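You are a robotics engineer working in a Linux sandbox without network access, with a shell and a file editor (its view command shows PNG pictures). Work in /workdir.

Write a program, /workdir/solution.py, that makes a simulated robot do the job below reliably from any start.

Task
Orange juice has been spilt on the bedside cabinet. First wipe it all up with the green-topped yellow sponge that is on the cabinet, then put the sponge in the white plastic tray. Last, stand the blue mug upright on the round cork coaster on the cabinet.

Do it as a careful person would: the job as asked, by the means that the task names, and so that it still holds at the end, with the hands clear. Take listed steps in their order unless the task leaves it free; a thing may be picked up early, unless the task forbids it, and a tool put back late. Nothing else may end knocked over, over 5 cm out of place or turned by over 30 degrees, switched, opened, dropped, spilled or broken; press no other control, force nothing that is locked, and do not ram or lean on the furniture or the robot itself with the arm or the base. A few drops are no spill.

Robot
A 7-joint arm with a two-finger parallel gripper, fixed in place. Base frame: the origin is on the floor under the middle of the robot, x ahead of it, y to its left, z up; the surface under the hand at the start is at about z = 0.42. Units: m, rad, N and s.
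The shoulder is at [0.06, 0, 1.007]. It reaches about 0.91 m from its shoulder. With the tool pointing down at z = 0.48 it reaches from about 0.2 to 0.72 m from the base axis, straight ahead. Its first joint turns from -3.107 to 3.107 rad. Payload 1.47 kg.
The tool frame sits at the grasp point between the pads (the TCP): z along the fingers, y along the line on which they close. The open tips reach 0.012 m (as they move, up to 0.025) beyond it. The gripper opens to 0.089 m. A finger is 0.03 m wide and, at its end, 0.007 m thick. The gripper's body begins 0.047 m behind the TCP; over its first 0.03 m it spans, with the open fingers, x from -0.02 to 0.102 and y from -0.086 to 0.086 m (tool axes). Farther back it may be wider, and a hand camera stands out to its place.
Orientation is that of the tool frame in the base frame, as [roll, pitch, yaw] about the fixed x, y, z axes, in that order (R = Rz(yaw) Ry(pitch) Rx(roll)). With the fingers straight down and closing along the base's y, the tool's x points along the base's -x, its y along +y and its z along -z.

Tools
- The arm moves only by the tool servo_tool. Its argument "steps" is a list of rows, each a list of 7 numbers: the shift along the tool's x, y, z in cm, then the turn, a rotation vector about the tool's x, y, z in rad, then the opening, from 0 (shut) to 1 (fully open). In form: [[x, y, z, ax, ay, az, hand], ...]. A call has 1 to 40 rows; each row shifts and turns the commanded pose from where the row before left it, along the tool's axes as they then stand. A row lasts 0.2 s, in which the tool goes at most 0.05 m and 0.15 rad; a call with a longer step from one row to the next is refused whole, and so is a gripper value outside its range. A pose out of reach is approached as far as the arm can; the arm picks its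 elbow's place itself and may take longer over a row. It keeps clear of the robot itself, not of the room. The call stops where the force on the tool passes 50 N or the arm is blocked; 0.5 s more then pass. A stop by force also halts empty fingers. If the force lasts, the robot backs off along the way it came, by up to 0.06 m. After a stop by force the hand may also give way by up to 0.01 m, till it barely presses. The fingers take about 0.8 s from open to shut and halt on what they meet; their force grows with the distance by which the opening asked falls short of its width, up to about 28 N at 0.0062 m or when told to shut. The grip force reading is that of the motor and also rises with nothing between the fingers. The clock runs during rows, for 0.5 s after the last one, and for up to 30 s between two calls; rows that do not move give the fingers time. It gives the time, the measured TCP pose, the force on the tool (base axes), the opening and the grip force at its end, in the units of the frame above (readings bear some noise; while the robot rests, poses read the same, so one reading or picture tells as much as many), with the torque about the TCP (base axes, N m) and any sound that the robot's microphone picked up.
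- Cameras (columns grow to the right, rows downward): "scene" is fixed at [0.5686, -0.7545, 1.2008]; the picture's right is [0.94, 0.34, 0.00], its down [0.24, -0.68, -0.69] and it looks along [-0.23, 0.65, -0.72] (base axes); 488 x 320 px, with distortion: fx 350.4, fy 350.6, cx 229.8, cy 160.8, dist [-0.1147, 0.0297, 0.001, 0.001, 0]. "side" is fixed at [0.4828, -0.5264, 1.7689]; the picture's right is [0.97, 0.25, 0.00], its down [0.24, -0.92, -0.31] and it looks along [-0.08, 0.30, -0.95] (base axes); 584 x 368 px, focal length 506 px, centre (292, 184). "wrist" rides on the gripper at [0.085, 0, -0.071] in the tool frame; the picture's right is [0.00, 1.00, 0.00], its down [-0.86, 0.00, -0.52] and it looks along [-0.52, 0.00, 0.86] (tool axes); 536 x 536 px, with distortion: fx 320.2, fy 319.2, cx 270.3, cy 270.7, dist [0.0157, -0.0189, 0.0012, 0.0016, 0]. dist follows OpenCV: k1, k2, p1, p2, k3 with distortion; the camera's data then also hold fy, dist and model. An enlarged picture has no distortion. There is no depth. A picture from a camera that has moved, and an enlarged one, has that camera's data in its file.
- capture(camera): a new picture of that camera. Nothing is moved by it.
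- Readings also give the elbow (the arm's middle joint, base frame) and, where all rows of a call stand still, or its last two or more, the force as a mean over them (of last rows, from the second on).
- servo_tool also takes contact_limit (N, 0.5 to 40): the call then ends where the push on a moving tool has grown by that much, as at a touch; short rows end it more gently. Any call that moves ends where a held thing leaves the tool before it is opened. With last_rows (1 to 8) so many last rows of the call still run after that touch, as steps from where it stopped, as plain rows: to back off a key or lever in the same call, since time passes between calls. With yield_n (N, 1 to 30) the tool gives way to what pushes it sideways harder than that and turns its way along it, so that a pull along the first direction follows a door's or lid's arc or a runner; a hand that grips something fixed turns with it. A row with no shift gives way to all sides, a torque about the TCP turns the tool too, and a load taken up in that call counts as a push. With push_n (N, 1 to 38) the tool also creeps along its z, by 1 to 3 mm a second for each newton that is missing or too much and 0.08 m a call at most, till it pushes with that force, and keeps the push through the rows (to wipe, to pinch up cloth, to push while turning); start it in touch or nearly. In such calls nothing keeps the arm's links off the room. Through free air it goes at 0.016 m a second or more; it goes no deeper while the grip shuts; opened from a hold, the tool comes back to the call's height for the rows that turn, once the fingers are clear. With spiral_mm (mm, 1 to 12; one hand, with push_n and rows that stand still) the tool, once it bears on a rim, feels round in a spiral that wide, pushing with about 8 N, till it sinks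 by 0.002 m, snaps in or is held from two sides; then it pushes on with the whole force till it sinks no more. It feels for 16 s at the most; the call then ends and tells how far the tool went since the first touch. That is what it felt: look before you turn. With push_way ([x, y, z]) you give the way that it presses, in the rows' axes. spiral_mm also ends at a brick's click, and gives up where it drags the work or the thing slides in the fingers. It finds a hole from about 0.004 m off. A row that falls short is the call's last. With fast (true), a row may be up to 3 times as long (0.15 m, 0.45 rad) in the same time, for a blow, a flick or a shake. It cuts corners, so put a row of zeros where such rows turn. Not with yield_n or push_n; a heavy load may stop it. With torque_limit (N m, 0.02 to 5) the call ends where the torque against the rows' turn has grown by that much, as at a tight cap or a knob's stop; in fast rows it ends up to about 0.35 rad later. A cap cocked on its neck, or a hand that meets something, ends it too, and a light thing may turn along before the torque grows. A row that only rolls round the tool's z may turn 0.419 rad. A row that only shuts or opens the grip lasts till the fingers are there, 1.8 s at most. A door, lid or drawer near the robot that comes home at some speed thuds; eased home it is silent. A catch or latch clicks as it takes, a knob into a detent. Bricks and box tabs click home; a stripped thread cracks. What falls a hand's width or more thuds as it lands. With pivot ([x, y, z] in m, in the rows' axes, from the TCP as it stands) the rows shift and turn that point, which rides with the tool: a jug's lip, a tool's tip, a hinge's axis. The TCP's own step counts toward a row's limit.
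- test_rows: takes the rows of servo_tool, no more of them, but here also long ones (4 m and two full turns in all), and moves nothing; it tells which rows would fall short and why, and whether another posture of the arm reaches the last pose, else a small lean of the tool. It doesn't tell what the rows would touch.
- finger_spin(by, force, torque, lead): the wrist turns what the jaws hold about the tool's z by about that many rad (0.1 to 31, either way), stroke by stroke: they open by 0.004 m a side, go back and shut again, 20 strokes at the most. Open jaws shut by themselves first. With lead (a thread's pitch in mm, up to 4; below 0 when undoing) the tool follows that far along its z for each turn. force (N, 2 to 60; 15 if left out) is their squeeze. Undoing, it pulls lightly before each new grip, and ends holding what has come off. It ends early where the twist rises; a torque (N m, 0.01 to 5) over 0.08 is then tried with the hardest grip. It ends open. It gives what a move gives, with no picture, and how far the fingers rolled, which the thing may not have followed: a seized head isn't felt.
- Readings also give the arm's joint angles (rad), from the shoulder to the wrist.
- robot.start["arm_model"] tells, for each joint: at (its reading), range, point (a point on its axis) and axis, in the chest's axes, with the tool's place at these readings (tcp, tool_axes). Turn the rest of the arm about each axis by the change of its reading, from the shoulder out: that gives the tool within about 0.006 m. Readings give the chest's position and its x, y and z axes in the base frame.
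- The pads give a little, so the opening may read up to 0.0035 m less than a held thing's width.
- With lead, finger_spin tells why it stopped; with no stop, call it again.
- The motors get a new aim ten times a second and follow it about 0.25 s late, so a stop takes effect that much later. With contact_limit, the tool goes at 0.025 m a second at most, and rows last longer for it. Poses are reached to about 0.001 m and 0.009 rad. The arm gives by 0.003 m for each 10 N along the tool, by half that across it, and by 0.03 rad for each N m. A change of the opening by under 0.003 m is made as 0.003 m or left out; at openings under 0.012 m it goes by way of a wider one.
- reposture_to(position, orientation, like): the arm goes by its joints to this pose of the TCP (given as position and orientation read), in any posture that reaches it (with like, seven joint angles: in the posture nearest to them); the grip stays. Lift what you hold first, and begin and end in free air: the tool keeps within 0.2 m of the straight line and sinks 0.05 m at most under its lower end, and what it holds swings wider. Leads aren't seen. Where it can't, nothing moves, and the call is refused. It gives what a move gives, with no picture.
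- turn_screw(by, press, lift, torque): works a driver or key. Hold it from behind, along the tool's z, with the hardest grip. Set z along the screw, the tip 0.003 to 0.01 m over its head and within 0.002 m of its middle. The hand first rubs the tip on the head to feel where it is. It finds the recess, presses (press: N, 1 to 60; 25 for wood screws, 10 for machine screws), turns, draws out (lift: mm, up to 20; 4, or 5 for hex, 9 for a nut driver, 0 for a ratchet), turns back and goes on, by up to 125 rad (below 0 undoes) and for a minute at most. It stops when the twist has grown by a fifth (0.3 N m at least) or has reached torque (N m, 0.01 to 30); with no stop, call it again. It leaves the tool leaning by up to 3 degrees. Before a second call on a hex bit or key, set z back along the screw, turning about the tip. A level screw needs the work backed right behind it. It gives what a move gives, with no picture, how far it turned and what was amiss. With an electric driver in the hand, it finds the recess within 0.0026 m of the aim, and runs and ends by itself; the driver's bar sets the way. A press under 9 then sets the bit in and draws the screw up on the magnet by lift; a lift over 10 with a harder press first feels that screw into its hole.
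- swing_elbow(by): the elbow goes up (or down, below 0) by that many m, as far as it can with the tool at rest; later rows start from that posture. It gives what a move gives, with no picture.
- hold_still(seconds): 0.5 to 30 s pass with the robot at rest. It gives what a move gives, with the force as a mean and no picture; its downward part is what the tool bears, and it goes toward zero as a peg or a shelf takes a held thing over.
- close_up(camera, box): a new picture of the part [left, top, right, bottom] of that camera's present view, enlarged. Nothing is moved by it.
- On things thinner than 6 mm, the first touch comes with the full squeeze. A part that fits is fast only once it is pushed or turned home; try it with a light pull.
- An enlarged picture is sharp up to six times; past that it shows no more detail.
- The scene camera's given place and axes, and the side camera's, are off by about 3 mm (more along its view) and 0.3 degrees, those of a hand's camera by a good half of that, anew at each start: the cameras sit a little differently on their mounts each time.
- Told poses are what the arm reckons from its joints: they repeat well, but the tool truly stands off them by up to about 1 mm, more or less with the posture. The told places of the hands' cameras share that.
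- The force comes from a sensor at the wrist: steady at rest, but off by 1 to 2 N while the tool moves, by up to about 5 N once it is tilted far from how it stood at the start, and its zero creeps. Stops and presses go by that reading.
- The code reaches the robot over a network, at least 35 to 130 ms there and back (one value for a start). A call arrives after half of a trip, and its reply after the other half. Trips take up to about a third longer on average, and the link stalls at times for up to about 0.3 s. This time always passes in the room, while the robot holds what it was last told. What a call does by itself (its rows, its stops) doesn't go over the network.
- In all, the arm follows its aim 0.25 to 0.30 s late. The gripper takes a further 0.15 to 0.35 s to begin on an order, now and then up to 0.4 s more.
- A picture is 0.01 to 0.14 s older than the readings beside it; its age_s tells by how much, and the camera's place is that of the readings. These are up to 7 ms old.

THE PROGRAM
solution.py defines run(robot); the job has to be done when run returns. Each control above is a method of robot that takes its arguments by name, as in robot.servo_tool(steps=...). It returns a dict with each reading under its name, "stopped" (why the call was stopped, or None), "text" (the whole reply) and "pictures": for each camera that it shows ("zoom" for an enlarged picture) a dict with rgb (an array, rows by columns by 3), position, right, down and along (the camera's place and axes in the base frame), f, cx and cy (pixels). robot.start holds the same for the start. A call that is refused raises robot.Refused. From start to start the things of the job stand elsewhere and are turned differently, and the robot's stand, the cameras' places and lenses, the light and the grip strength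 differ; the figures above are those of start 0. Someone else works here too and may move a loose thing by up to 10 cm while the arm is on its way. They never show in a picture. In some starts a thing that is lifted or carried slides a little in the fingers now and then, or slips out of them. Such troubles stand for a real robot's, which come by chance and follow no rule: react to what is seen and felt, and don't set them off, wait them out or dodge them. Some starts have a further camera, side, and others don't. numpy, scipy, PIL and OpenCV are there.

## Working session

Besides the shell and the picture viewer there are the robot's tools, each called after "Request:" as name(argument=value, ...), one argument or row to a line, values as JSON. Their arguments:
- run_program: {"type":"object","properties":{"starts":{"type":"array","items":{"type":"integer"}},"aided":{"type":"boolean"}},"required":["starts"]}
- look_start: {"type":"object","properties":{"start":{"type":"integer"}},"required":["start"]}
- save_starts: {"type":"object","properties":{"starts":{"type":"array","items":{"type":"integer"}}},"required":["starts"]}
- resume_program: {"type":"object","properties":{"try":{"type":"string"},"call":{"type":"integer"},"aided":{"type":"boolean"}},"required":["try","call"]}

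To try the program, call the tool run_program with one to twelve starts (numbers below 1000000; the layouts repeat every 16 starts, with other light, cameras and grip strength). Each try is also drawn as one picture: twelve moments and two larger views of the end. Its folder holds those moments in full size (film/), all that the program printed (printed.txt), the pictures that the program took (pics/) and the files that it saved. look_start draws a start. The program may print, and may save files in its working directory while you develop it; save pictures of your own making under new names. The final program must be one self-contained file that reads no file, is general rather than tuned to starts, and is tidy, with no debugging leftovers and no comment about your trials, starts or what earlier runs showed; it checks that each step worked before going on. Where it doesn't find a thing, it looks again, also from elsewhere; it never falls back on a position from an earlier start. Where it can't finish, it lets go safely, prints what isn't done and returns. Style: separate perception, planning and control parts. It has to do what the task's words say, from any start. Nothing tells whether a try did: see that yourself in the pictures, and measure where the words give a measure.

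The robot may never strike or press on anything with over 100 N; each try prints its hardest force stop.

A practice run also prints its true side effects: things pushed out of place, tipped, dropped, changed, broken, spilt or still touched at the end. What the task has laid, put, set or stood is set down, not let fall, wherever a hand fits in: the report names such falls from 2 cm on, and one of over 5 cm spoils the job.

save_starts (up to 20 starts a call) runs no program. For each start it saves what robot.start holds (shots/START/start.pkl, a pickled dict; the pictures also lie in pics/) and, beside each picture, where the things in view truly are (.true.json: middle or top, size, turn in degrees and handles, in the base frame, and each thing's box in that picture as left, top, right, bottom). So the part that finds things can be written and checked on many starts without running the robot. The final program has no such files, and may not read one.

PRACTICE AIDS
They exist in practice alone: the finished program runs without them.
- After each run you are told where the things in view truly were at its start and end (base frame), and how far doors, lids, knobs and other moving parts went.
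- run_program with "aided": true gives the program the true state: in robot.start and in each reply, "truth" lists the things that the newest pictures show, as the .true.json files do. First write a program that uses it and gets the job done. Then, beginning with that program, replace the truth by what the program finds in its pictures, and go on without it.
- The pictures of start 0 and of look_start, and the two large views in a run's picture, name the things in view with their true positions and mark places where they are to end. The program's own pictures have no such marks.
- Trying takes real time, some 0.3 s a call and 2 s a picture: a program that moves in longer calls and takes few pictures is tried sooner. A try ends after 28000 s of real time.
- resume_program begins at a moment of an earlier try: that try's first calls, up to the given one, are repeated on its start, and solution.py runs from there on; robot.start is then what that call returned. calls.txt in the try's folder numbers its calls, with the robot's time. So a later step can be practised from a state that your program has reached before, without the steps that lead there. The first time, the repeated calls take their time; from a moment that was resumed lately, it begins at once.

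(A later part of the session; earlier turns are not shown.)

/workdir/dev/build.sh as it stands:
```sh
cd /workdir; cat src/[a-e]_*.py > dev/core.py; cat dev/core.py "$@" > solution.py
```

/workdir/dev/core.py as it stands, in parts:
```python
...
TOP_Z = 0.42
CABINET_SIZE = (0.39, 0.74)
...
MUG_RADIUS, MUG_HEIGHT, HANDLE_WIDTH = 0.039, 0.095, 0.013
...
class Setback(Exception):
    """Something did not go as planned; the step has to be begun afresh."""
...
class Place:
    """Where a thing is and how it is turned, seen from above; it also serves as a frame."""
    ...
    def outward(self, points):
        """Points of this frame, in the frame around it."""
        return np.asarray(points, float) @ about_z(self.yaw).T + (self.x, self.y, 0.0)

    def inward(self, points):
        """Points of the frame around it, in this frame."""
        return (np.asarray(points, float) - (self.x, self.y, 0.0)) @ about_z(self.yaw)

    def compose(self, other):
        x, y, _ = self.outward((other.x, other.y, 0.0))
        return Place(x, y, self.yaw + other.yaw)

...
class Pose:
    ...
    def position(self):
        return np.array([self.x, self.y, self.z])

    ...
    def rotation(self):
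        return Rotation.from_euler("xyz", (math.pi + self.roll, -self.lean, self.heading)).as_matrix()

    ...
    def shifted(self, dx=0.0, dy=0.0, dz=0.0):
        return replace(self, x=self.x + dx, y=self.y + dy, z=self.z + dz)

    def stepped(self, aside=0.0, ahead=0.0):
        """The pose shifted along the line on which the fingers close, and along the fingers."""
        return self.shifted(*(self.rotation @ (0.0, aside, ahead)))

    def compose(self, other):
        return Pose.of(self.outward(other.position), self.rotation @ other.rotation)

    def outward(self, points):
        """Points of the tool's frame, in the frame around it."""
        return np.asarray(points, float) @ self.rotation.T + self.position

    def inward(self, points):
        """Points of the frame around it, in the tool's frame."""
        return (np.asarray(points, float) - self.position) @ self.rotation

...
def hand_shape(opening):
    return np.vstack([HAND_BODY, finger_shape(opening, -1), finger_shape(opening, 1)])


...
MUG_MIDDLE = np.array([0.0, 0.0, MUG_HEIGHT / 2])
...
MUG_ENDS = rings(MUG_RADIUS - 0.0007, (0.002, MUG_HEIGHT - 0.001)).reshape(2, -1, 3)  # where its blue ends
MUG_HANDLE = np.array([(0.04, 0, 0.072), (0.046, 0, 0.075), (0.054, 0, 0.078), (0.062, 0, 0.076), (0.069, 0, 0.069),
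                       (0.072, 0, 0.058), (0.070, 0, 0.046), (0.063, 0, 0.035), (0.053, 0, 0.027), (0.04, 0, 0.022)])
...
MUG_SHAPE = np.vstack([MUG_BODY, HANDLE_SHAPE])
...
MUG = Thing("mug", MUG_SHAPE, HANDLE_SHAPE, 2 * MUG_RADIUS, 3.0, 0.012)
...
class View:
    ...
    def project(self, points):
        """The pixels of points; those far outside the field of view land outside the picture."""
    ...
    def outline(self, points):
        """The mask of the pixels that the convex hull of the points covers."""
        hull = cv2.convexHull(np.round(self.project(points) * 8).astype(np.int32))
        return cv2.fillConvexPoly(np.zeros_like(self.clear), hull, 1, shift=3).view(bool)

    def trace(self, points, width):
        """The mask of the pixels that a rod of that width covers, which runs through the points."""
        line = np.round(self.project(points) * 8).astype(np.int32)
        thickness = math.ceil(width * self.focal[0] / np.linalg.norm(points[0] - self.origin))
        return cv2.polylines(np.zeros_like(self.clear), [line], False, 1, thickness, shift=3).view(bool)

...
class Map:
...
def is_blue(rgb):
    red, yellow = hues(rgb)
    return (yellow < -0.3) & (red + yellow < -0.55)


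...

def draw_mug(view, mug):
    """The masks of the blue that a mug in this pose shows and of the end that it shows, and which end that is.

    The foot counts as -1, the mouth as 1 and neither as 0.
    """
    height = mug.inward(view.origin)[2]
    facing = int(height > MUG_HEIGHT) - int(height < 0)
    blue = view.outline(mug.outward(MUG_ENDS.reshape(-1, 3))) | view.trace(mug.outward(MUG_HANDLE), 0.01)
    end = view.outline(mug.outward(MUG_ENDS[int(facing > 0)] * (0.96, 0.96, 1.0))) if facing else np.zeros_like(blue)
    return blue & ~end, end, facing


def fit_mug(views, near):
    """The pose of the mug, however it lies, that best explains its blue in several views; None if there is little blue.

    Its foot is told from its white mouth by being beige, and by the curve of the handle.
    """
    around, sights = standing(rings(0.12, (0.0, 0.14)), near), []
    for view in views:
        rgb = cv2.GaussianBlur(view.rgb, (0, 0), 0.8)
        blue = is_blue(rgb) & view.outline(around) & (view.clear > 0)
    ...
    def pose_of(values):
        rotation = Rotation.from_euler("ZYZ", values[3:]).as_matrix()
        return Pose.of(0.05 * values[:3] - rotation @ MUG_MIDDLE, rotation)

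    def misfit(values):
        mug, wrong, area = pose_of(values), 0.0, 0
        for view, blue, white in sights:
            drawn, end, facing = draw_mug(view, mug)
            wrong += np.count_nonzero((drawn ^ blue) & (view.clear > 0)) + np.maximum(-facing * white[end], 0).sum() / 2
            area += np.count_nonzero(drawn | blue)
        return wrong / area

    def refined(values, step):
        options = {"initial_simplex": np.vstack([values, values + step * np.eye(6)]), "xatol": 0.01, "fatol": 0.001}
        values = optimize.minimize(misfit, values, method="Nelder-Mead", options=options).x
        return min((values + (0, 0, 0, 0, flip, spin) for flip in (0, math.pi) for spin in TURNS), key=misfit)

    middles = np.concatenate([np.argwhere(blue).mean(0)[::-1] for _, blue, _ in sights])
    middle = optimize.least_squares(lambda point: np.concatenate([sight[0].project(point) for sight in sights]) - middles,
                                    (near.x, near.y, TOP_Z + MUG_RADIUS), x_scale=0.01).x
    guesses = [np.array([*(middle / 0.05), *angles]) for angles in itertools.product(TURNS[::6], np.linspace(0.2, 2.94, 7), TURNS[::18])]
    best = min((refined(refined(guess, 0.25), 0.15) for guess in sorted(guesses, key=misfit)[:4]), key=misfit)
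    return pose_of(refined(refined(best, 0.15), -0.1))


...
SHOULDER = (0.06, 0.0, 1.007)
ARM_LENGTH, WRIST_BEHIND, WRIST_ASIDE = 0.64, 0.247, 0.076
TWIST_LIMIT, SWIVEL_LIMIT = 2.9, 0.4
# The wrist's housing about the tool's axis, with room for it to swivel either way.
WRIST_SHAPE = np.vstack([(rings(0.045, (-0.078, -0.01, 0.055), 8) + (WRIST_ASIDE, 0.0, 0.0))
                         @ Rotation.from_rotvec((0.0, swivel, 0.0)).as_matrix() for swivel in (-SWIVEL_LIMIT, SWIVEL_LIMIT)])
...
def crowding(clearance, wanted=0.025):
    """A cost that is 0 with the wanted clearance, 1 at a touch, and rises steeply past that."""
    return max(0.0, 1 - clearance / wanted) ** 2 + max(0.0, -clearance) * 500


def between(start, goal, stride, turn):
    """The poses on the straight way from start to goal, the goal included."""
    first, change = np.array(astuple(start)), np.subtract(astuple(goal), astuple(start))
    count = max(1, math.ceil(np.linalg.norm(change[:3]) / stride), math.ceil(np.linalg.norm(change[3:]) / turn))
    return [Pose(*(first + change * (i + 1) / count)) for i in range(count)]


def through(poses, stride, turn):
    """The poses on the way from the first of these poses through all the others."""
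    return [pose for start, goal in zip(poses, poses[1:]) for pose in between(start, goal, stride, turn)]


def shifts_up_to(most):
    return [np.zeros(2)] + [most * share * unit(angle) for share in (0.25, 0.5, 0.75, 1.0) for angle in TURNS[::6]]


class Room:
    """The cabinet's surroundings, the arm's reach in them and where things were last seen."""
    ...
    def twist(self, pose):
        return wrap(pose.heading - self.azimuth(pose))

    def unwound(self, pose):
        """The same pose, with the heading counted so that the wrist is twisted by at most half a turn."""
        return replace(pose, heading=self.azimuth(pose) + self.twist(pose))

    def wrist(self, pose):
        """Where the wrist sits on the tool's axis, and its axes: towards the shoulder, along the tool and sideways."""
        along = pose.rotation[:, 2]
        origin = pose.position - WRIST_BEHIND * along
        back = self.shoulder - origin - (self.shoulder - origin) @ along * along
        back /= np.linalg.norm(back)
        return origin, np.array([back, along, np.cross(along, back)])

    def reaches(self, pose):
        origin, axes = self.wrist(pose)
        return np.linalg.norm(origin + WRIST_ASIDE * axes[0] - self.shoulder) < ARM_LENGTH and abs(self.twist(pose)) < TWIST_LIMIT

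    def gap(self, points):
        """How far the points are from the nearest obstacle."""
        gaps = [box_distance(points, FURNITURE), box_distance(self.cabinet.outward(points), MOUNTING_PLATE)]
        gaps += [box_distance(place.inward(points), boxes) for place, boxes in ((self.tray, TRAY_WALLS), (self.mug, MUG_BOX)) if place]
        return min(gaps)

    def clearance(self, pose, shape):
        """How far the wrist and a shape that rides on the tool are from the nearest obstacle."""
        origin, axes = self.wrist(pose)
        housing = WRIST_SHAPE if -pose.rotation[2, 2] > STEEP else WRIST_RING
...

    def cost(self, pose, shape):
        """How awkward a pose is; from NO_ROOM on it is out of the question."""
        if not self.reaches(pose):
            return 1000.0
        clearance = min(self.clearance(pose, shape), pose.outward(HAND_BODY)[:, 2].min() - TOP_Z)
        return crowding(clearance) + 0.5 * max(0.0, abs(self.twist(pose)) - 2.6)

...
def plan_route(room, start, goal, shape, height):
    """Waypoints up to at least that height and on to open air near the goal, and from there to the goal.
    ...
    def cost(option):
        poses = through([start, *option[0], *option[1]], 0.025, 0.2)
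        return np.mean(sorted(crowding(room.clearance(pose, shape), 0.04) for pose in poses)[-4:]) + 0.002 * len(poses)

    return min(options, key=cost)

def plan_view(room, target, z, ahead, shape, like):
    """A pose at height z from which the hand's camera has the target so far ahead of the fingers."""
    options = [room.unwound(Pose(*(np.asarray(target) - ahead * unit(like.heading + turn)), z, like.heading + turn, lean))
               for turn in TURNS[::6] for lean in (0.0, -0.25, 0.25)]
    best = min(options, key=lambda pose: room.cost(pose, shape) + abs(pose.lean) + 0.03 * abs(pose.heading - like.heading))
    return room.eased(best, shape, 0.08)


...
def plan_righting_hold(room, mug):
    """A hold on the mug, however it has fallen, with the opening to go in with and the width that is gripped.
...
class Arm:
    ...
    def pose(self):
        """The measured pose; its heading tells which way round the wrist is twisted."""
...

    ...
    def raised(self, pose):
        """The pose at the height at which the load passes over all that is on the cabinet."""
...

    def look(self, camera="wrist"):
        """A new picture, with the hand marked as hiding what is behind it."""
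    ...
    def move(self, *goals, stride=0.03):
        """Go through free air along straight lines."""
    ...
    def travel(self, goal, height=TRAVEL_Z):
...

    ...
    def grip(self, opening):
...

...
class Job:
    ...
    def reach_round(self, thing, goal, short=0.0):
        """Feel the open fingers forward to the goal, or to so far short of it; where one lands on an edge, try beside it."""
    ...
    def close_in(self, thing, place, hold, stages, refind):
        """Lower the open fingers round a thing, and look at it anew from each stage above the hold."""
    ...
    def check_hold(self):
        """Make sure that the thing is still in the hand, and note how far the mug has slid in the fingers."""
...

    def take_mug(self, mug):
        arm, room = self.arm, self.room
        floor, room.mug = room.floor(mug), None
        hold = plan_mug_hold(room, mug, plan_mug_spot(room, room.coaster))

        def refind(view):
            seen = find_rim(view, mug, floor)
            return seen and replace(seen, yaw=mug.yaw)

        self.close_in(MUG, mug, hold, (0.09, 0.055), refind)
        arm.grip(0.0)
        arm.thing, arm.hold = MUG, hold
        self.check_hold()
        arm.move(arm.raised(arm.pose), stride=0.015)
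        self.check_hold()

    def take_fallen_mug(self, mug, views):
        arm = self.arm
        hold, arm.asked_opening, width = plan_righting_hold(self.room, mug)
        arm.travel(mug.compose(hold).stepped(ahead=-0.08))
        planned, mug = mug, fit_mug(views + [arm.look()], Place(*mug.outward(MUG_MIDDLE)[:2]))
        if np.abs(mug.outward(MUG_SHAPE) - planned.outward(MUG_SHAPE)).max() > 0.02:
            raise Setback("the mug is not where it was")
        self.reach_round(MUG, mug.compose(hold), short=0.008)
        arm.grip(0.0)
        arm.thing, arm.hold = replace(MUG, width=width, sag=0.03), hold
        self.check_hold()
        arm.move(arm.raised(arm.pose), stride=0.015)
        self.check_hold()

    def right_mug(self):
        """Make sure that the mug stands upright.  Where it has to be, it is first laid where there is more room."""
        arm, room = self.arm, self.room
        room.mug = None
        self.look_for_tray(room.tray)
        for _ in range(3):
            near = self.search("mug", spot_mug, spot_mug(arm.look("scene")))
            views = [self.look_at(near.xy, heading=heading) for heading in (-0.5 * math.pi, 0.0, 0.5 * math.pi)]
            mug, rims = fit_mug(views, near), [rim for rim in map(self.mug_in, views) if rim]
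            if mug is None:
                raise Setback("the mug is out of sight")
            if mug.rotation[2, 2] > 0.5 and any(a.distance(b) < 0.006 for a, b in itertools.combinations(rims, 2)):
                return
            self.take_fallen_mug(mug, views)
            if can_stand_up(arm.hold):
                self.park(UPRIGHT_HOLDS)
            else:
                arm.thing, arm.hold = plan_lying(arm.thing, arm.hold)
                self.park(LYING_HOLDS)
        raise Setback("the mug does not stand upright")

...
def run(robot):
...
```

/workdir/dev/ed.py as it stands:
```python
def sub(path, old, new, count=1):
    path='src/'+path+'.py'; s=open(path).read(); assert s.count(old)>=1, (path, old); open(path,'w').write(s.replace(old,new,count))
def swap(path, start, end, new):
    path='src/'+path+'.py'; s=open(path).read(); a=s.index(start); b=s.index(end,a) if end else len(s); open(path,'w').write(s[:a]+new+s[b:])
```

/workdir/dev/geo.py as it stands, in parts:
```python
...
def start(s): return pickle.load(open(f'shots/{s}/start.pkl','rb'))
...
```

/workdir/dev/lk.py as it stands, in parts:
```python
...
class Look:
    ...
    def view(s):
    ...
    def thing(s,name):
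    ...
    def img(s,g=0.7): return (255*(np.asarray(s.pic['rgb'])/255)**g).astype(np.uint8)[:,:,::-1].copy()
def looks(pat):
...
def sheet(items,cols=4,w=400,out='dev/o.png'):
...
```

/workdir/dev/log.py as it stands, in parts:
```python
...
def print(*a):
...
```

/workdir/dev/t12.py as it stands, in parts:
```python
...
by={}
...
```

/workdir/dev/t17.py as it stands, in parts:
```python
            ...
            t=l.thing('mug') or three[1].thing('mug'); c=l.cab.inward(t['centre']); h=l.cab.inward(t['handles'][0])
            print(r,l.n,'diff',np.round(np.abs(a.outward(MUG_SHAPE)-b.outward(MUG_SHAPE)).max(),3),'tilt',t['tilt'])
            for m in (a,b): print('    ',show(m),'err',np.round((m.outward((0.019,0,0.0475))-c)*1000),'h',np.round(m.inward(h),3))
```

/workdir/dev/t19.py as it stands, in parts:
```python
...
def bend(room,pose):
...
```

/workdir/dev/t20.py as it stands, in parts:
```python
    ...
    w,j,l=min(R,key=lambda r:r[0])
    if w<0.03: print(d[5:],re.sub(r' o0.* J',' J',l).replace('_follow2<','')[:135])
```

```bash
cd /workdir && cat > /tmp/e1.py <<'EOF'
import sys; sys.path.insert(0,'dev')
from ed import *
sub('c_plan','''ARM_LENGTH, WRIST_BEHIND, WRIST_ASIDE = 0.64, 0.247, 0.076
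''','''UPPER_ARM, FOREARM, FOREARM_CRANK = 0.298, 0.351, 0.22
WRIST_BEHIND, WRIST_ASIDE = 0.247, 0.076
''')
swap('c_plan','    def reaches(self, pose):','    def gap(self, points):','''    def span(self, pose):
        """The way from the shoulder to the forearm's end."""
        origin, axes = self.wrist(pose)
        return origin + WRIST_ASIDE * axes[0] - self.shoulder

    def reaches(self, pose):
        return np.linalg.norm(self.span(pose)) < UPPER_ARM + FOREARM - 0.01 and abs(self.twist(pose)) < TWIST_LIMIT

    def strain(self, pose):
        """A cost for a wrist that is bent far backwards, as it is when the hand leans towards the robot close to it."""
        span, along = self.span(pose), pose.rotation[:, 2]
        length, level = np.linalg.norm(span), np.linalg.norm(span[:2])
        cosine = (FOREARM ** 2 + length ** 2 - UPPER_ARM ** 2) / (2 * FOREARM * length)
        forearm_pitch = math.atan2(-span[2], level) + math.acos(min(cosine, 1.0)) + FOREARM_CRANK
        tool_pitch = math.atan2(-along[2], along[:2] @ span[:2] / level)
        return (max(0.0, forearm_pitch - tool_pitch - 0.45) / 0.3) ** 2

''')
sub('c_plan','return crowding(clearance) + 0.5 * max','return crowding(clearance) + self.strain(pose) + 0.5 * max')
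sub('c_plan','''        return np.mean(sorted(crowding(room.clearance(pose, shape), 0.04) for pose in poses)[-4:]) + 0.002 * len(poses)
''','''        costs = [crowding(room.clearance(pose, shape), 0.04) + 0.3 * room.strain(pose) for pose in poses]
        return np.mean(sorted(costs)[-4:]) + 0.002 * len(poses)
''')
EOF
python3 /tmp/e1.py; sh dev/build.sh; cat > dev/t21.py <<'EOF'
import sys,re; sys.path.insert(0,'dev')
from lk import *
from t19 import bend
import core
by={}
for l in looks('020_*'): by.setdefault(l.run,[]).append(l)
for r,ls in by.items():
    a=[l for l in ls if 'check_hold<take_mug' in l.who][-1]; b=[l for l in ls if 'check_hold<hover' in l.who and l.n>a.n][0]
    room=Room(a.cab); room.tray=Place()
    s=room.unwound(a.pose); g=b.pose
    shape=np.vstack([hand_shape(0.078),a.hold.inward(MUG_SHAPE)])
    w1,w2=plan_route(room,s,g,shape,g.z)
    P=through([s,*w1,*w2],0.025,0.2)
    print(r,[np.round(astuple(p)[:5],2).tolist() for p in w1[1:]],'minbend',round(min(bend(room,p)[0] for p in P),2),'minclear',round(min(room.clearance(p,shape) for p in P),3))
EOF
python3 dev/t21.py
```

```text
020_start100 [[0.0, -0.26, 0.59, -0.78, -0.4], [0.0, 0.26, 0.59, 3.06, -0.39]] minbend -0.61 minclear 0.012
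020_start105 [[0.0, -0.2, 0.6, -0.86, -0.4], [0.0, 0.17, 0.59, 2.81, -0.4]] minbend -0.67 minclear 0.02
020_start107 [[-0.07, -0.2, 0.59, -0.63, -0.2], [-0.07, 0.2, 0.59, 2.95, -0.2]] minbend -0.46 minclear 0.034
020_start108 [[0.0, -0.26, 0.59, 0.63, -0.3], [0.0, 0.26, 0.59, 2.81, -0.3]] minbend -0.18 minclear -0.002
020_start109 [[-0.07, -0.2, 0.59, -0.48, -0.2], [-0.07, 0.2, 0.59, 2.92, -0.2]] minbend -0.46 minclear 0.029
020_start112 [[-0.04, -0.1, 0.59, 0.62, -0.2], [-0.04, 0.1, 0.59, 2.63, -0.2]] minbend -0.28 minclear 0.025
```

```bash
cd /workdir && cat >> dev/t21.py <<'EOF'
    if '108' in r:
        for p in P: 
            o,ax=room.wrist(p)
            print(np.round(astuple(p)[:5],3),'hand',round(room.gap(p.outward(hand_shape(0.078))),3),'mug',round(room.gap(p.outward(a.hold.inward(MUG_SHAPE))),3),'wrist',round(room.gap(o+WRIST_SHAPE@ax),3))
EOF
python3 dev/t21.py | awk 'NR<=12 || NR>36' | cut -c1-120; grep -E "^(5[0-9]|6[0-9]) t" runs/020_start108/log.txt | sed 's/_follow2<//; s/ o0.* J/ J/' | cut -c1-140
```

```text
020_start100 [[0.0, -0.26, 0.59, -0.78, -0.4], [0.0, 0.26, 0.59, 3.06, -0.39]] minbend -0.61 minclear 0.012
020_start105 [[0.0, -0.2, 0.6, -0.86, -0.4], [0.0, 0.17, 0.59, 2.81, -0.4]] minbend -0.67 minclear 0.02
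020_start107 [[-0.07, -0.2, 0.59, -0.63, -0.2], [-0.07, 0.2, 0.59, 2.95, -0.2]] minbend -0.46 minclear 0.034
020_start108 [[0.0, -0.26, 0.59, 0.63, -0.3], [0.0, 0.26, 0.59, 2.81, -0.3]] minbend -0.18 minclear -0.002
[-0.128 -0.332  0.593  0.627 -0.3  ] hand 0.033 mug -0.002 wrist 0.141
[-0.106 -0.32   0.593  0.627 -0.3  ] hand 0.054 mug 0.019 wrist 0.15
[-0.085 -0.308  0.593  0.627 -0.3  ] hand 0.076 mug 0.041 wrist 0.158
[-0.064 -0.296  0.593  0.627 -0.3  ] hand 0.079 mug 0.036 wrist 0.168
[-0.043 -0.284  0.593  0.627 -0.3  ] hand 0.074 mug 0.026 wrist 0.16
[-0.021 -0.272  0.593  0.627 -0.3  ] hand 0.074 mug 0.025 wrist 0.141
[ 0.    -0.26   0.593  0.627 -0.3  ] hand 0.074 mug 0.025 wrist 0.121
[ 0.    -0.235  0.593  0.731 -0.3  ] hand 0.073 mug 0.025 wrist 0.129
[ 0.12   0.262  0.592  2.81  -0.302] hand 0.026 mug 0.035 wrist 0.111
[ 0.12   0.262  0.592  2.81  -0.302] hand 0.026 mug 0.035 wrist 0.111
020_start109 [[-0.07, -0.2, 0.59, -0.48, -0.2], [-0.07, 0.2, 0.59, 2.92, -0.2]] minbend -0.46 minclear 0.029
020_start112 [[-0.04, -0.1, 0.59, 0.62, -0.2], [-0.04, 0.1, 0.59, 2.63, -0.2]] minbend -0.28 minclear 0.025
52 t138 move<travel<look_at n13 [-0.040 -0.200 0.711 h75 l-0.00] J[-0.6, 0.5, -0.1, 2.2, 0.1, 0.4, -2.0] W0.234 
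53 t140 move<travel<look_at n7 [-0.116 -0.277 0.710 h76 l0.00] J[-0.8, 0.5, -0.1, 2.2, 0.1, 0.4, -2.2] W0.216 
55 t144 move<travel<close_in n12 [-0.040 -0.260 0.710 h36 l-0.30] J[-0.2, 0.7, -0.4, 1.9, -0.0, 0.7, -1.2] W0.181 
56 t147 move<travel<close_in n11 [-0.124 -0.330 0.577 h36 l-0.30] J[-0.5, 1.0, -0.3, 1.8, 0.0, 0.4, -1.3] W0.131 
58 t150 feel<close_in<take_mug n10 [-0.125 -0.330 0.542 h36 l-0.30] J[-0.5, 1.1, -0.3, 1.8, 0.0, 0.3, -1.3] W0.099 
60 t153 feel<close_in<take_mug n15 [-0.128 -0.331 0.487 h36 l-0.30] J[-0.5, 1.3, -0.3, 1.6, 0.1, 0.3, -1.3] W0.053 
61 t155 grip<take_mug<stand_mug n3 [-0.127 -0.331 0.487 h36 l-0.30] J[-0.5, 1.3, -0.3, 1.6, 0.1, 0.3, -1.3] W0.053 
63 t159 move<take_mug<stand_mug n10 [-0.128 -0.332 0.593 h36 l-0.30] J[-0.5, 1.0, -0.4, 1.9, 0.0, 0.4, -1.3] W0.145 
65 t166 move<travel<hover n26 [0.002 0.260 0.594 h160 l-0.30] J[0.8, 0.9, -0.4, 2.2, -0.7, -0.1, -1.6] W0.179 
66 t167 straighten<travel<hover n0 [0.002 0.261 0.594 h160 l-0.30] J[0.8, 0.9, -0.3, 2.2, -0.1, -0.2, -2.1] W0.142 
67 t169 move<travel<hover n7 [0.120 0.262 0.592 h161 l-0.30] J[0.6, 1.0, -0.2, 1.8, -0.1, 0.1, -2.2] W0.135 
```

```bash
cd /workdir && python3 - <<'EOF'
import sys; sys.path.insert(0,'dev')
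from lk import *
seen=set()
for l in looks('019_*'):
    for t in l.truth or []:
        k=(l.run,t['name'])
        if ('cord' in t['name'] or t['name']=='mug') and k not in seen:
            seen.add(k); c=l.cab.inward(t.get('centre') or t.get('top')); print(l.run[4:],t['name'][:6],np.round(c,3),t.get('size'),'centre' in t, end='\n' if t['name']=='mug' else ' | ')
print({t['name'] for l in looks('019_start0') for t in l.truth or []})
EOF
```

```text
start0 mug [ 0.398 -0.405  0.467] [0.116, 0.078, 0.095] True
start0 teleph [ 0.159 -0.138  0.435] None True | start0 coiled [-0.032 -0.218  0.43 ] None True | start1 mug [ 0.37  -0.398  0.467] [0.116, 0.078, 0.095] True
start1 coiled [ 0.464 -0.297  0.43 ] None True | start1 teleph [ 0.655 -0.217  0.435] None True | start10 mug [ 0.309 -0.424  0.467] [0.116, 0.078, 0.095] True
start10 teleph [ 0.154 -0.139  0.435] None True | start10 coiled [-0.037 -0.219  0.43 ] None True | start11 mug [ 0.385 -0.4    0.467] [0.116, 0.078, 0.095] True
start11 teleph [ 0.605 -0.217  0.435] None True | start11 coiled [ 0.414 -0.297  0.43 ] None True | start2 mug [ 0.32  -0.398  0.467] [0.116, 0.078, 0.095] True
start2 teleph [ 0.158 -0.145  0.435] None True | start2 coiled [-0.033 -0.225  0.43 ] None True | start3 mug [0.674 0.097 0.467] [0.116, 0.078, 0.095] True
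start3 teleph [ 0.161 -0.134  0.435] None True | start3 coiled [-0.031 -0.214  0.43 ] None True | start4 mug [ 0.27  -0.398  0.467] [0.116, 0.078, 0.095] True
start4 teleph [ 0.555 -0.217  0.435] None True | start4 coiled [-0.031 -0.216  0.43 ] None True | start5 mug [ 0.277 -0.383  0.467] [0.116, 0.078, 0.095] True
start5 teleph [ 0.555 -0.217  0.435] None True | start5 coiled [-0.031 -0.22   0.43 ] None True | start6 mug [ 0.32  -0.398  0.467] [0.116, 0.078, 0.095] True
start6 coiled [ 0.414 -0.297  0.43 ] None True | start6 teleph [ 0.159 -0.133  0.435] None True | start7 mug [ 0.362 -0.408  0.467] [0.116, 0.078, 0.095] True
start7 teleph [ 0.157 -0.152  0.435] None True | start7 coiled [-0.034 -0.232  0.43 ] None True | start8 mug [ 0.396 -0.408  0.467] [0.116, 0.078, 0.095] True
start8 teleph [ 0.153 -0.136  0.435] None True | start8 coiled [-0.038 -0.216  0.43 ] None True | start9 mug [ 0.27  -0.398  0.467] [0.116, 0.078, 0.095] True
start9 teleph [ 0.157 -0.134  0.435] None True | start9 coiled [-0.034 -0.214  0.43 ] None True | {'four key', 'bed light switch', 'seven key', 'telephone handset', 'coaster', 'star key', 'hash key', 'mug', 'five key', 'sofa light switch', 'coiled handset cord', 'room light switch', 'six key', 'white plastic tray', 'mute key', 'reading light switch', 'telephone line cord', 'sponge', 'telephone line plug', 'nine key', 'fan switch', 'eight key', 'flash key', 'checked cloth', 'zero key', 'redial key'}
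```

```bash
cd /workdir && python3 - <<'EOF'
import sys; sys.path.insert(0,'dev')
from lk import *
it=[]
for l in looks('020_*'):
    if l.who.startswith('look<look_at<search') and l.pose.y<-0.15: it.append((l.run+' '+str(l.n),l.img()))
sheet(it[:6],3,440)
EOF
```

```text
(no output)
```

View /workdir/dev/o.png

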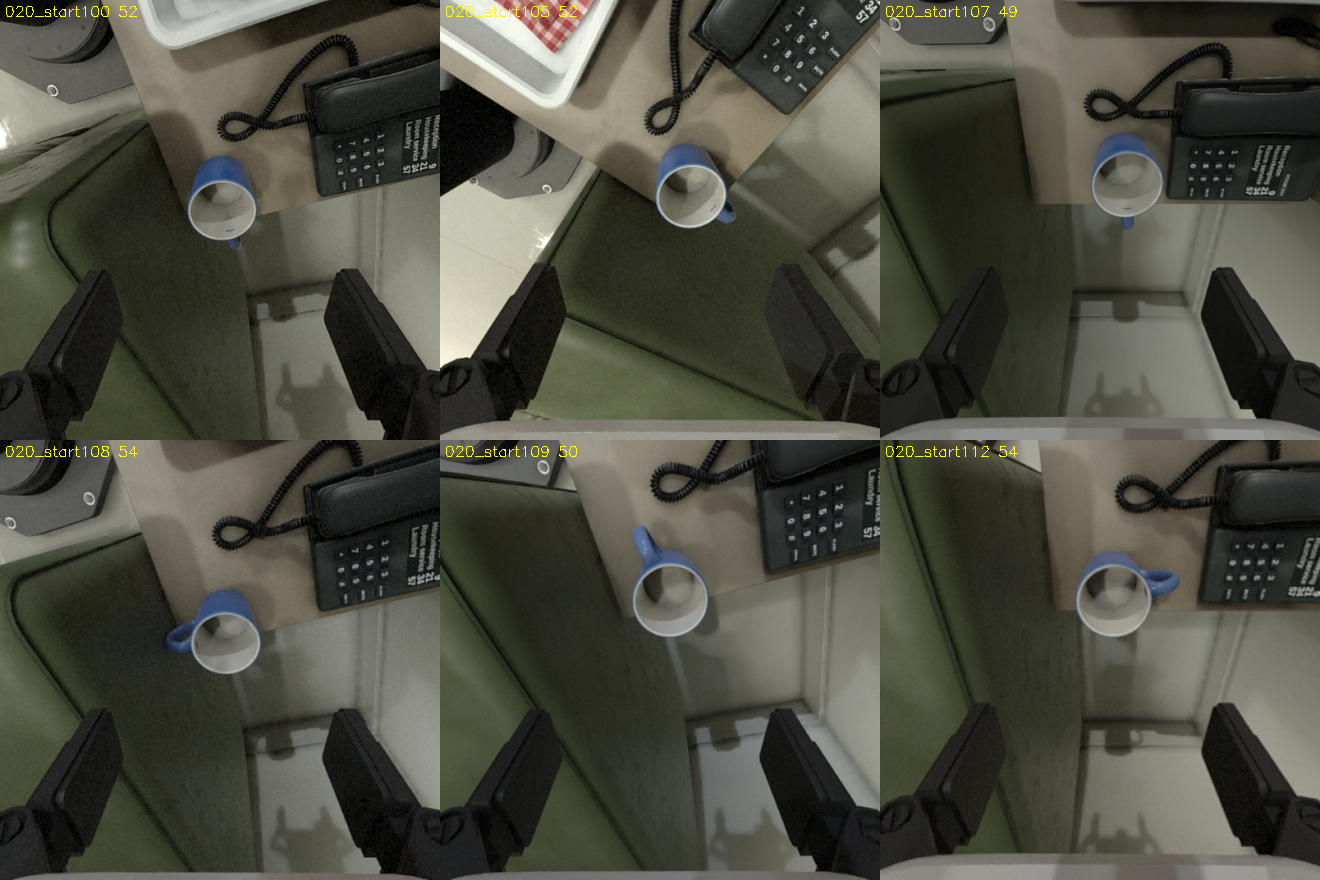

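```bash
cd /workdir && cat > /tmp/e2.py <<'EOF'
import sys; sys.path.insert(0,'dev')
from ed import *
sub('b_percept','''        return wrong / area
''','''        return wrong / area + 20 * max(0.0, TOP_Z - 0.003 - mug.outward(MUG_SHAPE)[:, 2].min())
''')
sub('b_percept','''    return pose_of(refined(refined(best, 0.15), -0.1))
''','''    best = refined(refined(best, 0.15), -0.1)
    _M.append(misfit(best))
    return pose_of(best)
_M=[]
''')
sub('c_plan','''def plan_view(room''','''def plan_lift(room, start, top, shape):
    """Waypoints up to the height of top that take a load away from the cabinet's edges as it rises."""
    clear = start.shifted(dz=0.02)

    def cost(goal):
        margin = np.min(np.array(CABINET_SIZE) / 2 - np.abs(goal.position[:2]))
        return crowding(margin, 0.13) + np.mean([room.cost(pose, shape) for pose in between(clear, goal, 0.02, 0.1)])

    return clear, min((top.shifted(*shift) for shift in shifts_up_to(0.1)), key=cost)


def plan_view(room''')
swap('e_job','''        self.close_in(MUG, mug, hold, (0.09, 0.055), refind)''','''    def right_mug(self):''','''        self.close_in(MUG, mug, hold, (0.09, 0.055), refind)
        self.lift_mug(MUG, hold)

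    def take_fallen_mug(self, mug, views):
        arm = self.arm
        for _ in range(3):
            hold, arm.asked_opening, width = plan_righting_hold(self.room, mug)
            arm.travel(mug.compose(hold).stepped(ahead=-0.08))
            views.append(arm.look())
            planned, mug = mug, fit_mug(views, Place(*mug.outward(MUG_MIDDLE)[:2]))
            if mug is None:
                break
            if np.abs(mug.outward(MUG_SHAPE) - planned.outward(MUG_SHAPE)).max() < 0.02:
                self.reach_round(MUG, mug.compose(hold), short=0.008)
                self.lift_mug(replace(MUG, width=width, sag=0.03), hold)
                return
        raise Setback("the mug is not where it was")

''')
sub('e_job','''    def take_mug(self, mug):''','''    def lift_mug(self, thing, hold):
        arm = self.arm
        arm.grip(0.0)
        arm.thing, arm.hold = thing, hold
        self.check_hold()
        arm.move(*plan_lift(self.room, arm.pose, arm.raised(arm.pose), arm.shape), stride=0.015)
        self.check_hold()

    def take_mug(self, mug):''')
EOF
python3 /tmp/e2.py; sh dev/build.sh; sed -i "s/'tilt',t\['tilt'\])/'tilt',t['tilt'],np.round(core._M[-2:],2))/; s/^from lk import \*/from lk import *; import core/" dev/t17.py; python3 dev/t17.py | head -36
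```

```text
021_start5 70 diff 0.004 tilt 89 [0.12 0.21]
     mid [-0.167 -0.138  0.461] axis [-0.95  0.29  0.11] handle [0.3  0.73 0.61] err [-1.  1.  4.] h [0.07  0.005 0.057]
     mid [-0.166 -0.137  0.46 ] axis [-0.96  0.28  0.09] handle [0.27 0.77 0.58] err [-1.  3.  2.] h [ 0.07  -0.     0.055]
021_start7 72 diff 0.01 tilt 89 [0.11 0.12]
     mid [-0.067 -0.261  0.457] axis [ 0.98  0.21 -0.01] handle [-0.19  0.91  0.38] err [ 1.  2. -0.] h [0.071 0.002 0.053]
     mid [-0.067 -0.261  0.461] axis [0.98 0.19 0.11] handle [-0.22  0.9   0.37] err [1. 2. 3.] h [ 0.069 -0.002  0.055]
021_start7 104 diff 0.004 tilt 89 [0.11 0.08]
     mid [-0.062  0.297  0.457] axis [ 0.44 -0.9  -0.02] handle [ 0.83  0.41 -0.36] err [ 2. -0. -1.] h [0.07  0.001 0.054]
     mid [-0.062  0.298  0.46 ] axis [ 0.45 -0.89 -0.03] handle [ 0.83  0.43 -0.35] err [2. 1. 2.] h [ 0.07  -0.002  0.056]
022_start2 71 diff 0.006 tilt 89 [0.15 0.22]
     mid [-0.155 -0.154  0.456] axis [-0.67  0.74  0.  ] handle [-0.68 -0.62  0.39] err [-0.  0. -4.] h [0.074 0.007 0.055]
     mid [-0.155 -0.155  0.459] axis [-0.63  0.77  0.06] handle [-0.7  -0.6   0.38] err [-0. -1. -1.] h [0.073 0.004 0.055]
022_start2 103 diff 0.115 tilt 89 [0.13 0.09]
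     mid [-0.002  0.278  0.456] axis [-1.    0.02 -0.  ] handle [-0.   -0.07  1.  ] err [ 1. 16. 24.] h [-0.024 -0.068  0.056]
     mid [-0.001  0.278  0.457] axis [-1.    0.04 -0.01] handle [-0.03 -0.9  -0.43] err [ 2.  0. -3.] h [0.072 0.002 0.057]
022_start5 71 diff 0.001 tilt 89 [0.1  0.07]
     mid [-0.134 -0.14   0.458] axis [-0.86  0.51  0.05] handle [0.34 0.49 0.8 ] err [-1.  1.  2.] h [0.071 0.003 0.055]
     mid [-0.135 -0.14   0.459] axis [-0.86  0.51  0.05] handle [0.34 0.49 0.81] err [-2.  1.  2.] h [0.071 0.003 0.054]
022_start5 100 diff 0.102 tilt 89 [0.11 0.07]
     mid [-0.11   0.25   0.456] axis [-0.06 -1.    0.01] handle [ 0.3  -0.01  0.95] err [20. -1. 23.] h [-0.047  0.051  0.054]
     mid [-0.11   0.248  0.457] axis [ 0.06  1.   -0.03] handle [0.29 0.01 0.96] err [19. -3. 25.] h [-0.047 -0.051  0.044]
022_start5 123 diff 0.116 tilt 89 [0.11 0.1 ]
     mid [-0.11   0.248  0.457] axis [ 0.07  1.   -0.02] handle [0.1  0.01 0.99] err [16. -2. 25.] h [-0.036 -0.059  0.042]
     mid [-0.109  0.251  0.459] axis [-0.07 -1.    0.06] handle [-0.88  0.04 -0.47] err [-2.  0. -1.] h [ 0.071 -0.001  0.054]
022_start5 145 diff 0.117 tilt 89 [0.11 0.1 ]
     mid [-0.11   0.249  0.458] axis [ 0.06  1.   -0.03] handle [-0.03  0.04  1.  ] err [13. -2. 26.] h [-0.029 -0.064  0.043]
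     mid [-0.109  0.251  0.459] axis [-0.08 -0.99  0.06] handle [-0.88  0.05 -0.47] err [-2.  1. -1.] h [ 0.071 -0.001  0.055]
022_start5 167 diff 0.115 tilt 89 [0.11 0.08]
     mid [-0.11   0.25   0.456] axis [-0.05 -1.    0.01] handle [-0.12  0.02  0.99] err [11. -0. 24.] h [-0.022  0.066  0.054]
     mid [-0.109  0.249  0.458] axis [-0.08 -1.    0.  ] handle [-0.89  0.07 -0.45] err [-2. -1. -2.] h [ 0.07  -0.001  0.054]
022_start5 189 diff 0.116 tilt 89 [0.11 0.1 ]
     mid [-0.11   0.249  0.457] axis [ 0.06  1.   -0.02] handle [0.04 0.01 1.  ] err [14. -2. 25.] h [-0.032 -0.061  0.042]
     mid [-0.11   0.251  0.458] axis [-0.08 -1.    0.05] handle [-0.88  0.04 -0.47] err [-2.  0. -1.] h [ 0.071 -0.001  0.054]
022_start5 211 diff 0.117 tilt 89 [0.11 0.1 ]
     mid [-0.11   0.249  0.457] axis [ 0.05  1.   -0.02] handle [-0.06  0.02  1.  ] err [12. -2. 25.] h [-0.026 -0.064  0.043]
     mid [-0.109  0.25   0.459] axis [-0.08 -1.    0.06] handle [-0.88  0.04 -0.47] err [-2.  0. -1.] h [ 0.071 -0.001  0.054]
```

```bash
cd /workdir && python3 - <<'EOF'
import sys; sys.path.insert(0,'dev')
from lk import *
it=[]
for run,last in (('022_start5',100),('022_start2',103)):
    ls=[l for l in looks(run) if l.n<=last and l.cam=='wrist'][-4:]
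    for l in ls:
        v=l.view; rgb=cv2.GaussianBlur(v.rgb,(0,0),0.8); b=is_blue(rgb); im=l.img(0.45)
        c,_=cv2.findContours(b.astype(np.uint8),cv2.RETR_LIST,cv2.CHAIN_APPROX_NONE); cv2.drawContours(im,c,-1,(0,0,255),1)
        t=l.thing('mug'); u=v.project(l.cab.inward(t['centre'])).astype(int); h=v.project(l.cab.inward(t['handles'][0])).astype(int)
        print(l.n,rgb[h[1],h[0]])
        x0=max(0,u[0]-110); y0=max(0,u[1]-110); it.append((f'{run} {l.n}',im[y0:y0+220,x0:x0+220]))
sheet(it,4,330)
EOF
```

```text
90 [33.0679  44.55103 75.1342 ]
94 [22.904062 31.698854 56.639587]
97 [47.305656 62.071804 97.16689 ]
100 [ 42.27872   67.769554 113.85239 ]
90 [ 77.261345  89.188614 118.17396 ]
93 [ 61.16521   72.969955 101.84681 ]
97 [61.00781  67.166176 85.53453 ]
103 [10.734496 15.20599  26.819359]
```

View /workdir/dev/o.png

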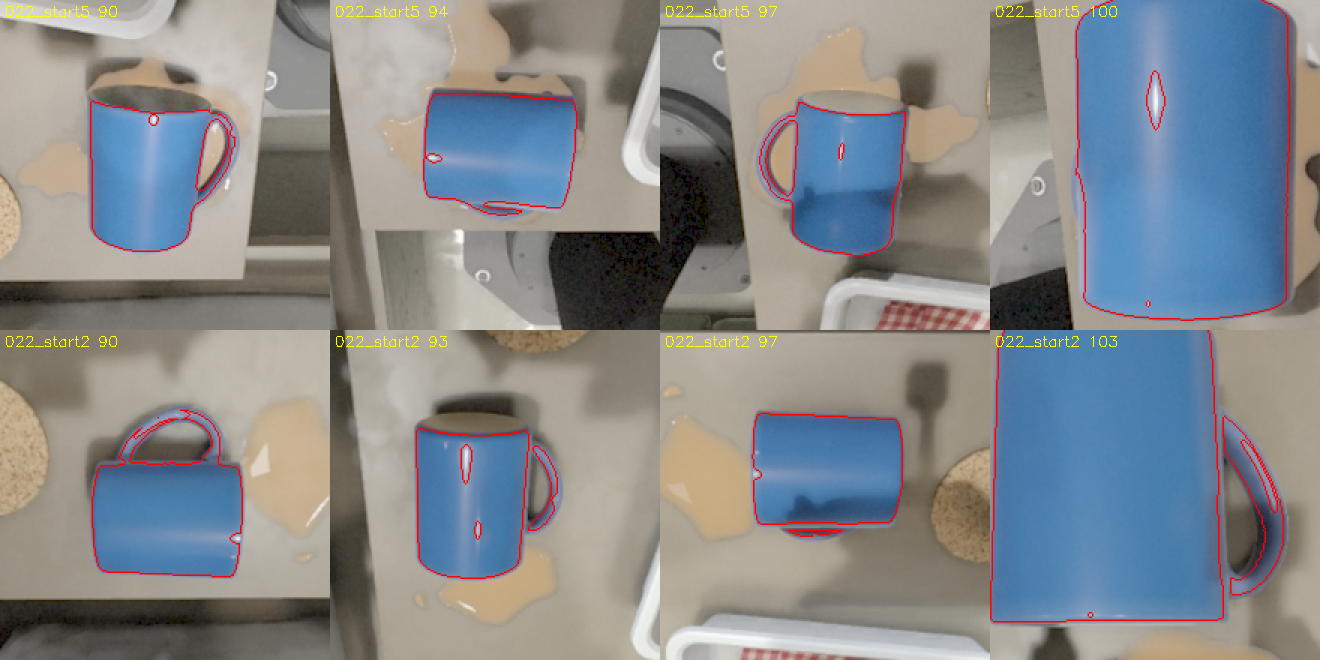

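```bash
cd /workdir && cat > /tmp/e3.py <<'EOF'
import sys; sys.path.insert(0,'dev')
from ed import *
swap('b_percept','def draw_mug','def fit_mug','''def draw_mug(view, mug):
    """The masks of the blue body, the handle and the end that a mug in this pose shows, and which end that is.

    The foot counts as -1, the mouth as 1 and neither as 0.
    """
    height = mug.inward(view.origin)[2]
    facing = int(height > MUG_HEIGHT) - int(height < 0)
    body = view.outline(mug.outward(MUG_ENDS.reshape(-1, 3)))
    handle = view.trace(mug.outward(MUG_HANDLE), 0.01) & ~body
    end = np.zeros_like(body)
    if facing:
        end = view.outline(mug.outward(MUG_ENDS[int(facing > 0)] * (0.96, 0.96, 1.0)))
    return body & ~end, handle, end, facing


''')
swap('b_percept','            drawn, end, facing = draw_mug','        return wrong / area','''            body, handle, end, facing = draw_mug(view, mug)
            differs = ((body | handle) ^ blue) & (view.clear > 0)
            wrong += np.count_nonzero(differs) - 0.7 * np.count_nonzero(differs & handle)
            wrong += np.maximum(-facing * white[end], 0).sum() / 2
            area += np.count_nonzero(body | blue)
''')
EOF
python3 /tmp/e3.py; sh dev/build.sh; python3 dev/t17.py | head -30; python3 dev/t12.py 012 | cut -c1-100
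```

```text
021_start5 70 diff 0.004 tilt 89 [0.09 0.18]
     mid [-0.167 -0.138  0.461] axis [-0.95  0.29  0.11] handle [0.29 0.74 0.61] err [-1.  1.  3.] h [0.07  0.004 0.056]
     mid [-0.166 -0.137  0.46 ] axis [-0.96  0.28  0.09] handle [0.28 0.77 0.57] err [-1.  3.  2.] h [ 0.07  -0.     0.055]
021_start7 72 diff 0.011 tilt 89 [0.09 0.1 ]
     mid [-0.067 -0.261  0.457] axis [ 0.98  0.2  -0.02] handle [-0.18  0.91  0.38] err [ 1.  2. -1.] h [0.071 0.002 0.053]
     mid [-0.067 -0.261  0.461] axis [0.98 0.18 0.11] handle [-0.21  0.9   0.37] err [1. 2. 3.] h [ 0.07  -0.002  0.055]
021_start7 104 diff 0.004 tilt 89 [0.09 0.07]
     mid [-0.062  0.297  0.457] axis [ 0.43 -0.9  -0.03] handle [ 0.84  0.41 -0.35] err [ 2. -0. -1.] h [0.07  0.001 0.054]
     mid [-0.061  0.298  0.46 ] axis [ 0.44 -0.9  -0.03] handle [ 0.84  0.43 -0.34] err [2. 1. 2.] h [ 0.07  -0.003  0.056]
022_start2 71 diff 0.006 tilt 89 [0.12 0.19]
     mid [-0.155 -0.154  0.456] axis [-0.67  0.74 -0.  ] handle [-0.68 -0.62  0.39] err [-0.  0. -4.] h [0.074 0.007 0.055]
     mid [-0.156 -0.155  0.459] axis [-0.63  0.77  0.07] handle [-0.7  -0.61  0.38] err [-1. -1. -1.] h [0.072 0.004 0.054]
022_start2 103 diff 0.002 tilt 89 [0.11 0.07]
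     mid [-0.002  0.278  0.456] axis [-1.    0.02  0.  ] handle [-0.02 -0.91 -0.42] err [ 0.  0. -3.] h [0.072 0.001 0.056]
     mid [-0.001  0.278  0.457] axis [-1.    0.02 -0.  ] handle [-0.02 -0.91 -0.4 ] err [ 1.  0. -2.] h [ 0.072 -0.     0.057]
022_start5 71 diff 0.003 tilt 89 [0.09 0.06]
     mid [-0.135 -0.14   0.46 ] axis [-0.86  0.5   0.08] handle [0.36 0.49 0.79] err [-1.  1.  3.] h [0.07  0.002 0.056]
     mid [-0.136 -0.14   0.459] axis [-0.85  0.52  0.06] handle [0.35 0.48 0.81] err [-2.  1.  2.] h [0.07  0.004 0.055]
022_start5 100 diff 0.003 tilt 89 [0.09 0.07]
     mid [-0.11   0.25   0.456] axis [-0.06 -1.    0.01] handle [-0.91  0.05 -0.42] err [-3.  0. -3.] h [0.069 0.001 0.054]
     mid [-0.11   0.249  0.457] axis [-0.06 -1.    0.02] handle [-0.9   0.04 -0.44] err [-3. -1. -2.] h [ 0.069 -0.     0.053]
022_start5 123 diff 0.006 tilt 89 [0.09 0.09]
     mid [-0.11   0.25   0.457] axis [-0.07 -1.    0.  ] handle [-0.9   0.06 -0.43] err [-3.  0. -2.] h [0.069 0.    0.055]
     mid [-0.109  0.251  0.459] axis [-0.07 -1.    0.06] handle [-0.89  0.04 -0.46] err [-2.  0. -1.] h [ 0.071 -0.001  0.054]
022_start5 145 diff 0.007 tilt 89 [0.09 0.08]
     mid [-0.11   0.251  0.456] axis [-0.06 -1.    0.  ] handle [-0.9   0.06 -0.42] err [-3.  1. -3.] h [ 0.069 -0.     0.055]
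     mid [-0.11   0.251  0.458] axis [-0.07 -1.    0.05] handle [-0.89  0.04 -0.46] err [-2.  1. -1.] h [ 0.071 -0.001  0.054]
022_start5 167 diff 0.001 tilt 89 [0.09 0.06]
     mid [-0.11   0.25   0.457] axis [-0.05 -1.    0.01] handle [-0.9   0.04 -0.42] err [-3.  0. -2.] h [0.069 0.    0.054]
     mid [-0.11   0.25   0.456] axis [-0.06 -1.    0.01] handle [-0.9   0.05 -0.43] err [-3. -1. -3.] h [ 0.069 -0.     0.053]
start0 3.1s err [-7.  5.  2.] tilt 88 3 h [ 0.023 -0.013  0.004] [[-0.07, 0.061], [-0.067, 0.059], [
start1 4.4s err [ 3. -0.  2.] tilt 56 57 h [0.071 0.002 0.053] [None, None, None, None]
start2 3.7s err [-1.  3. -6.] tilt 89 90 h [0.076 0.007 0.053] [None, None, None, None]
start3 4.0s err [-2. -3. -4.] tilt 4 2 h [0.069 0.002 0.055] [[-0.057, -0.051], [-0.053, -0.055], [-
start4 3.5s err [1. 2. 1.] tilt 86 89 h [ 0.07  -0.001  0.059] [None, None, None, None]
start5 3.4s err [-0. -1.  2.] tilt 86 89 h [0.07  0.004 0.058] [None, None, None, None]
start6 4.0s err [-2.  0.  3.] tilt 85 89 h [ 0.07  -0.006  0.053] [None, None, None, None]
start7 3.7s err [-2. -0. -1.] tilt 89 89 h [0.071 0.    0.056] [None, None, None, None]
start8 3.1s err [ 0. -1.  2.] tilt 86 89 h [ 0.072 -0.001  0.055] [None, None, None, None]
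start9 3.6s err [ 5. -1. 11.] tilt 86 0 h [0.013 0.028 0.092] [[-0.048, -0.176], [-0.049, -0.176], [
start10 3.1s err [ 1. -1. -3.] tilt 89 89 h [0.071 0.001 0.056] [None, None, None, None]
start11 3.9s err [ 2. -0. -1.] tilt 58 59 h [ 0.071 -0.002  0.057] [None, None, None, None]
```

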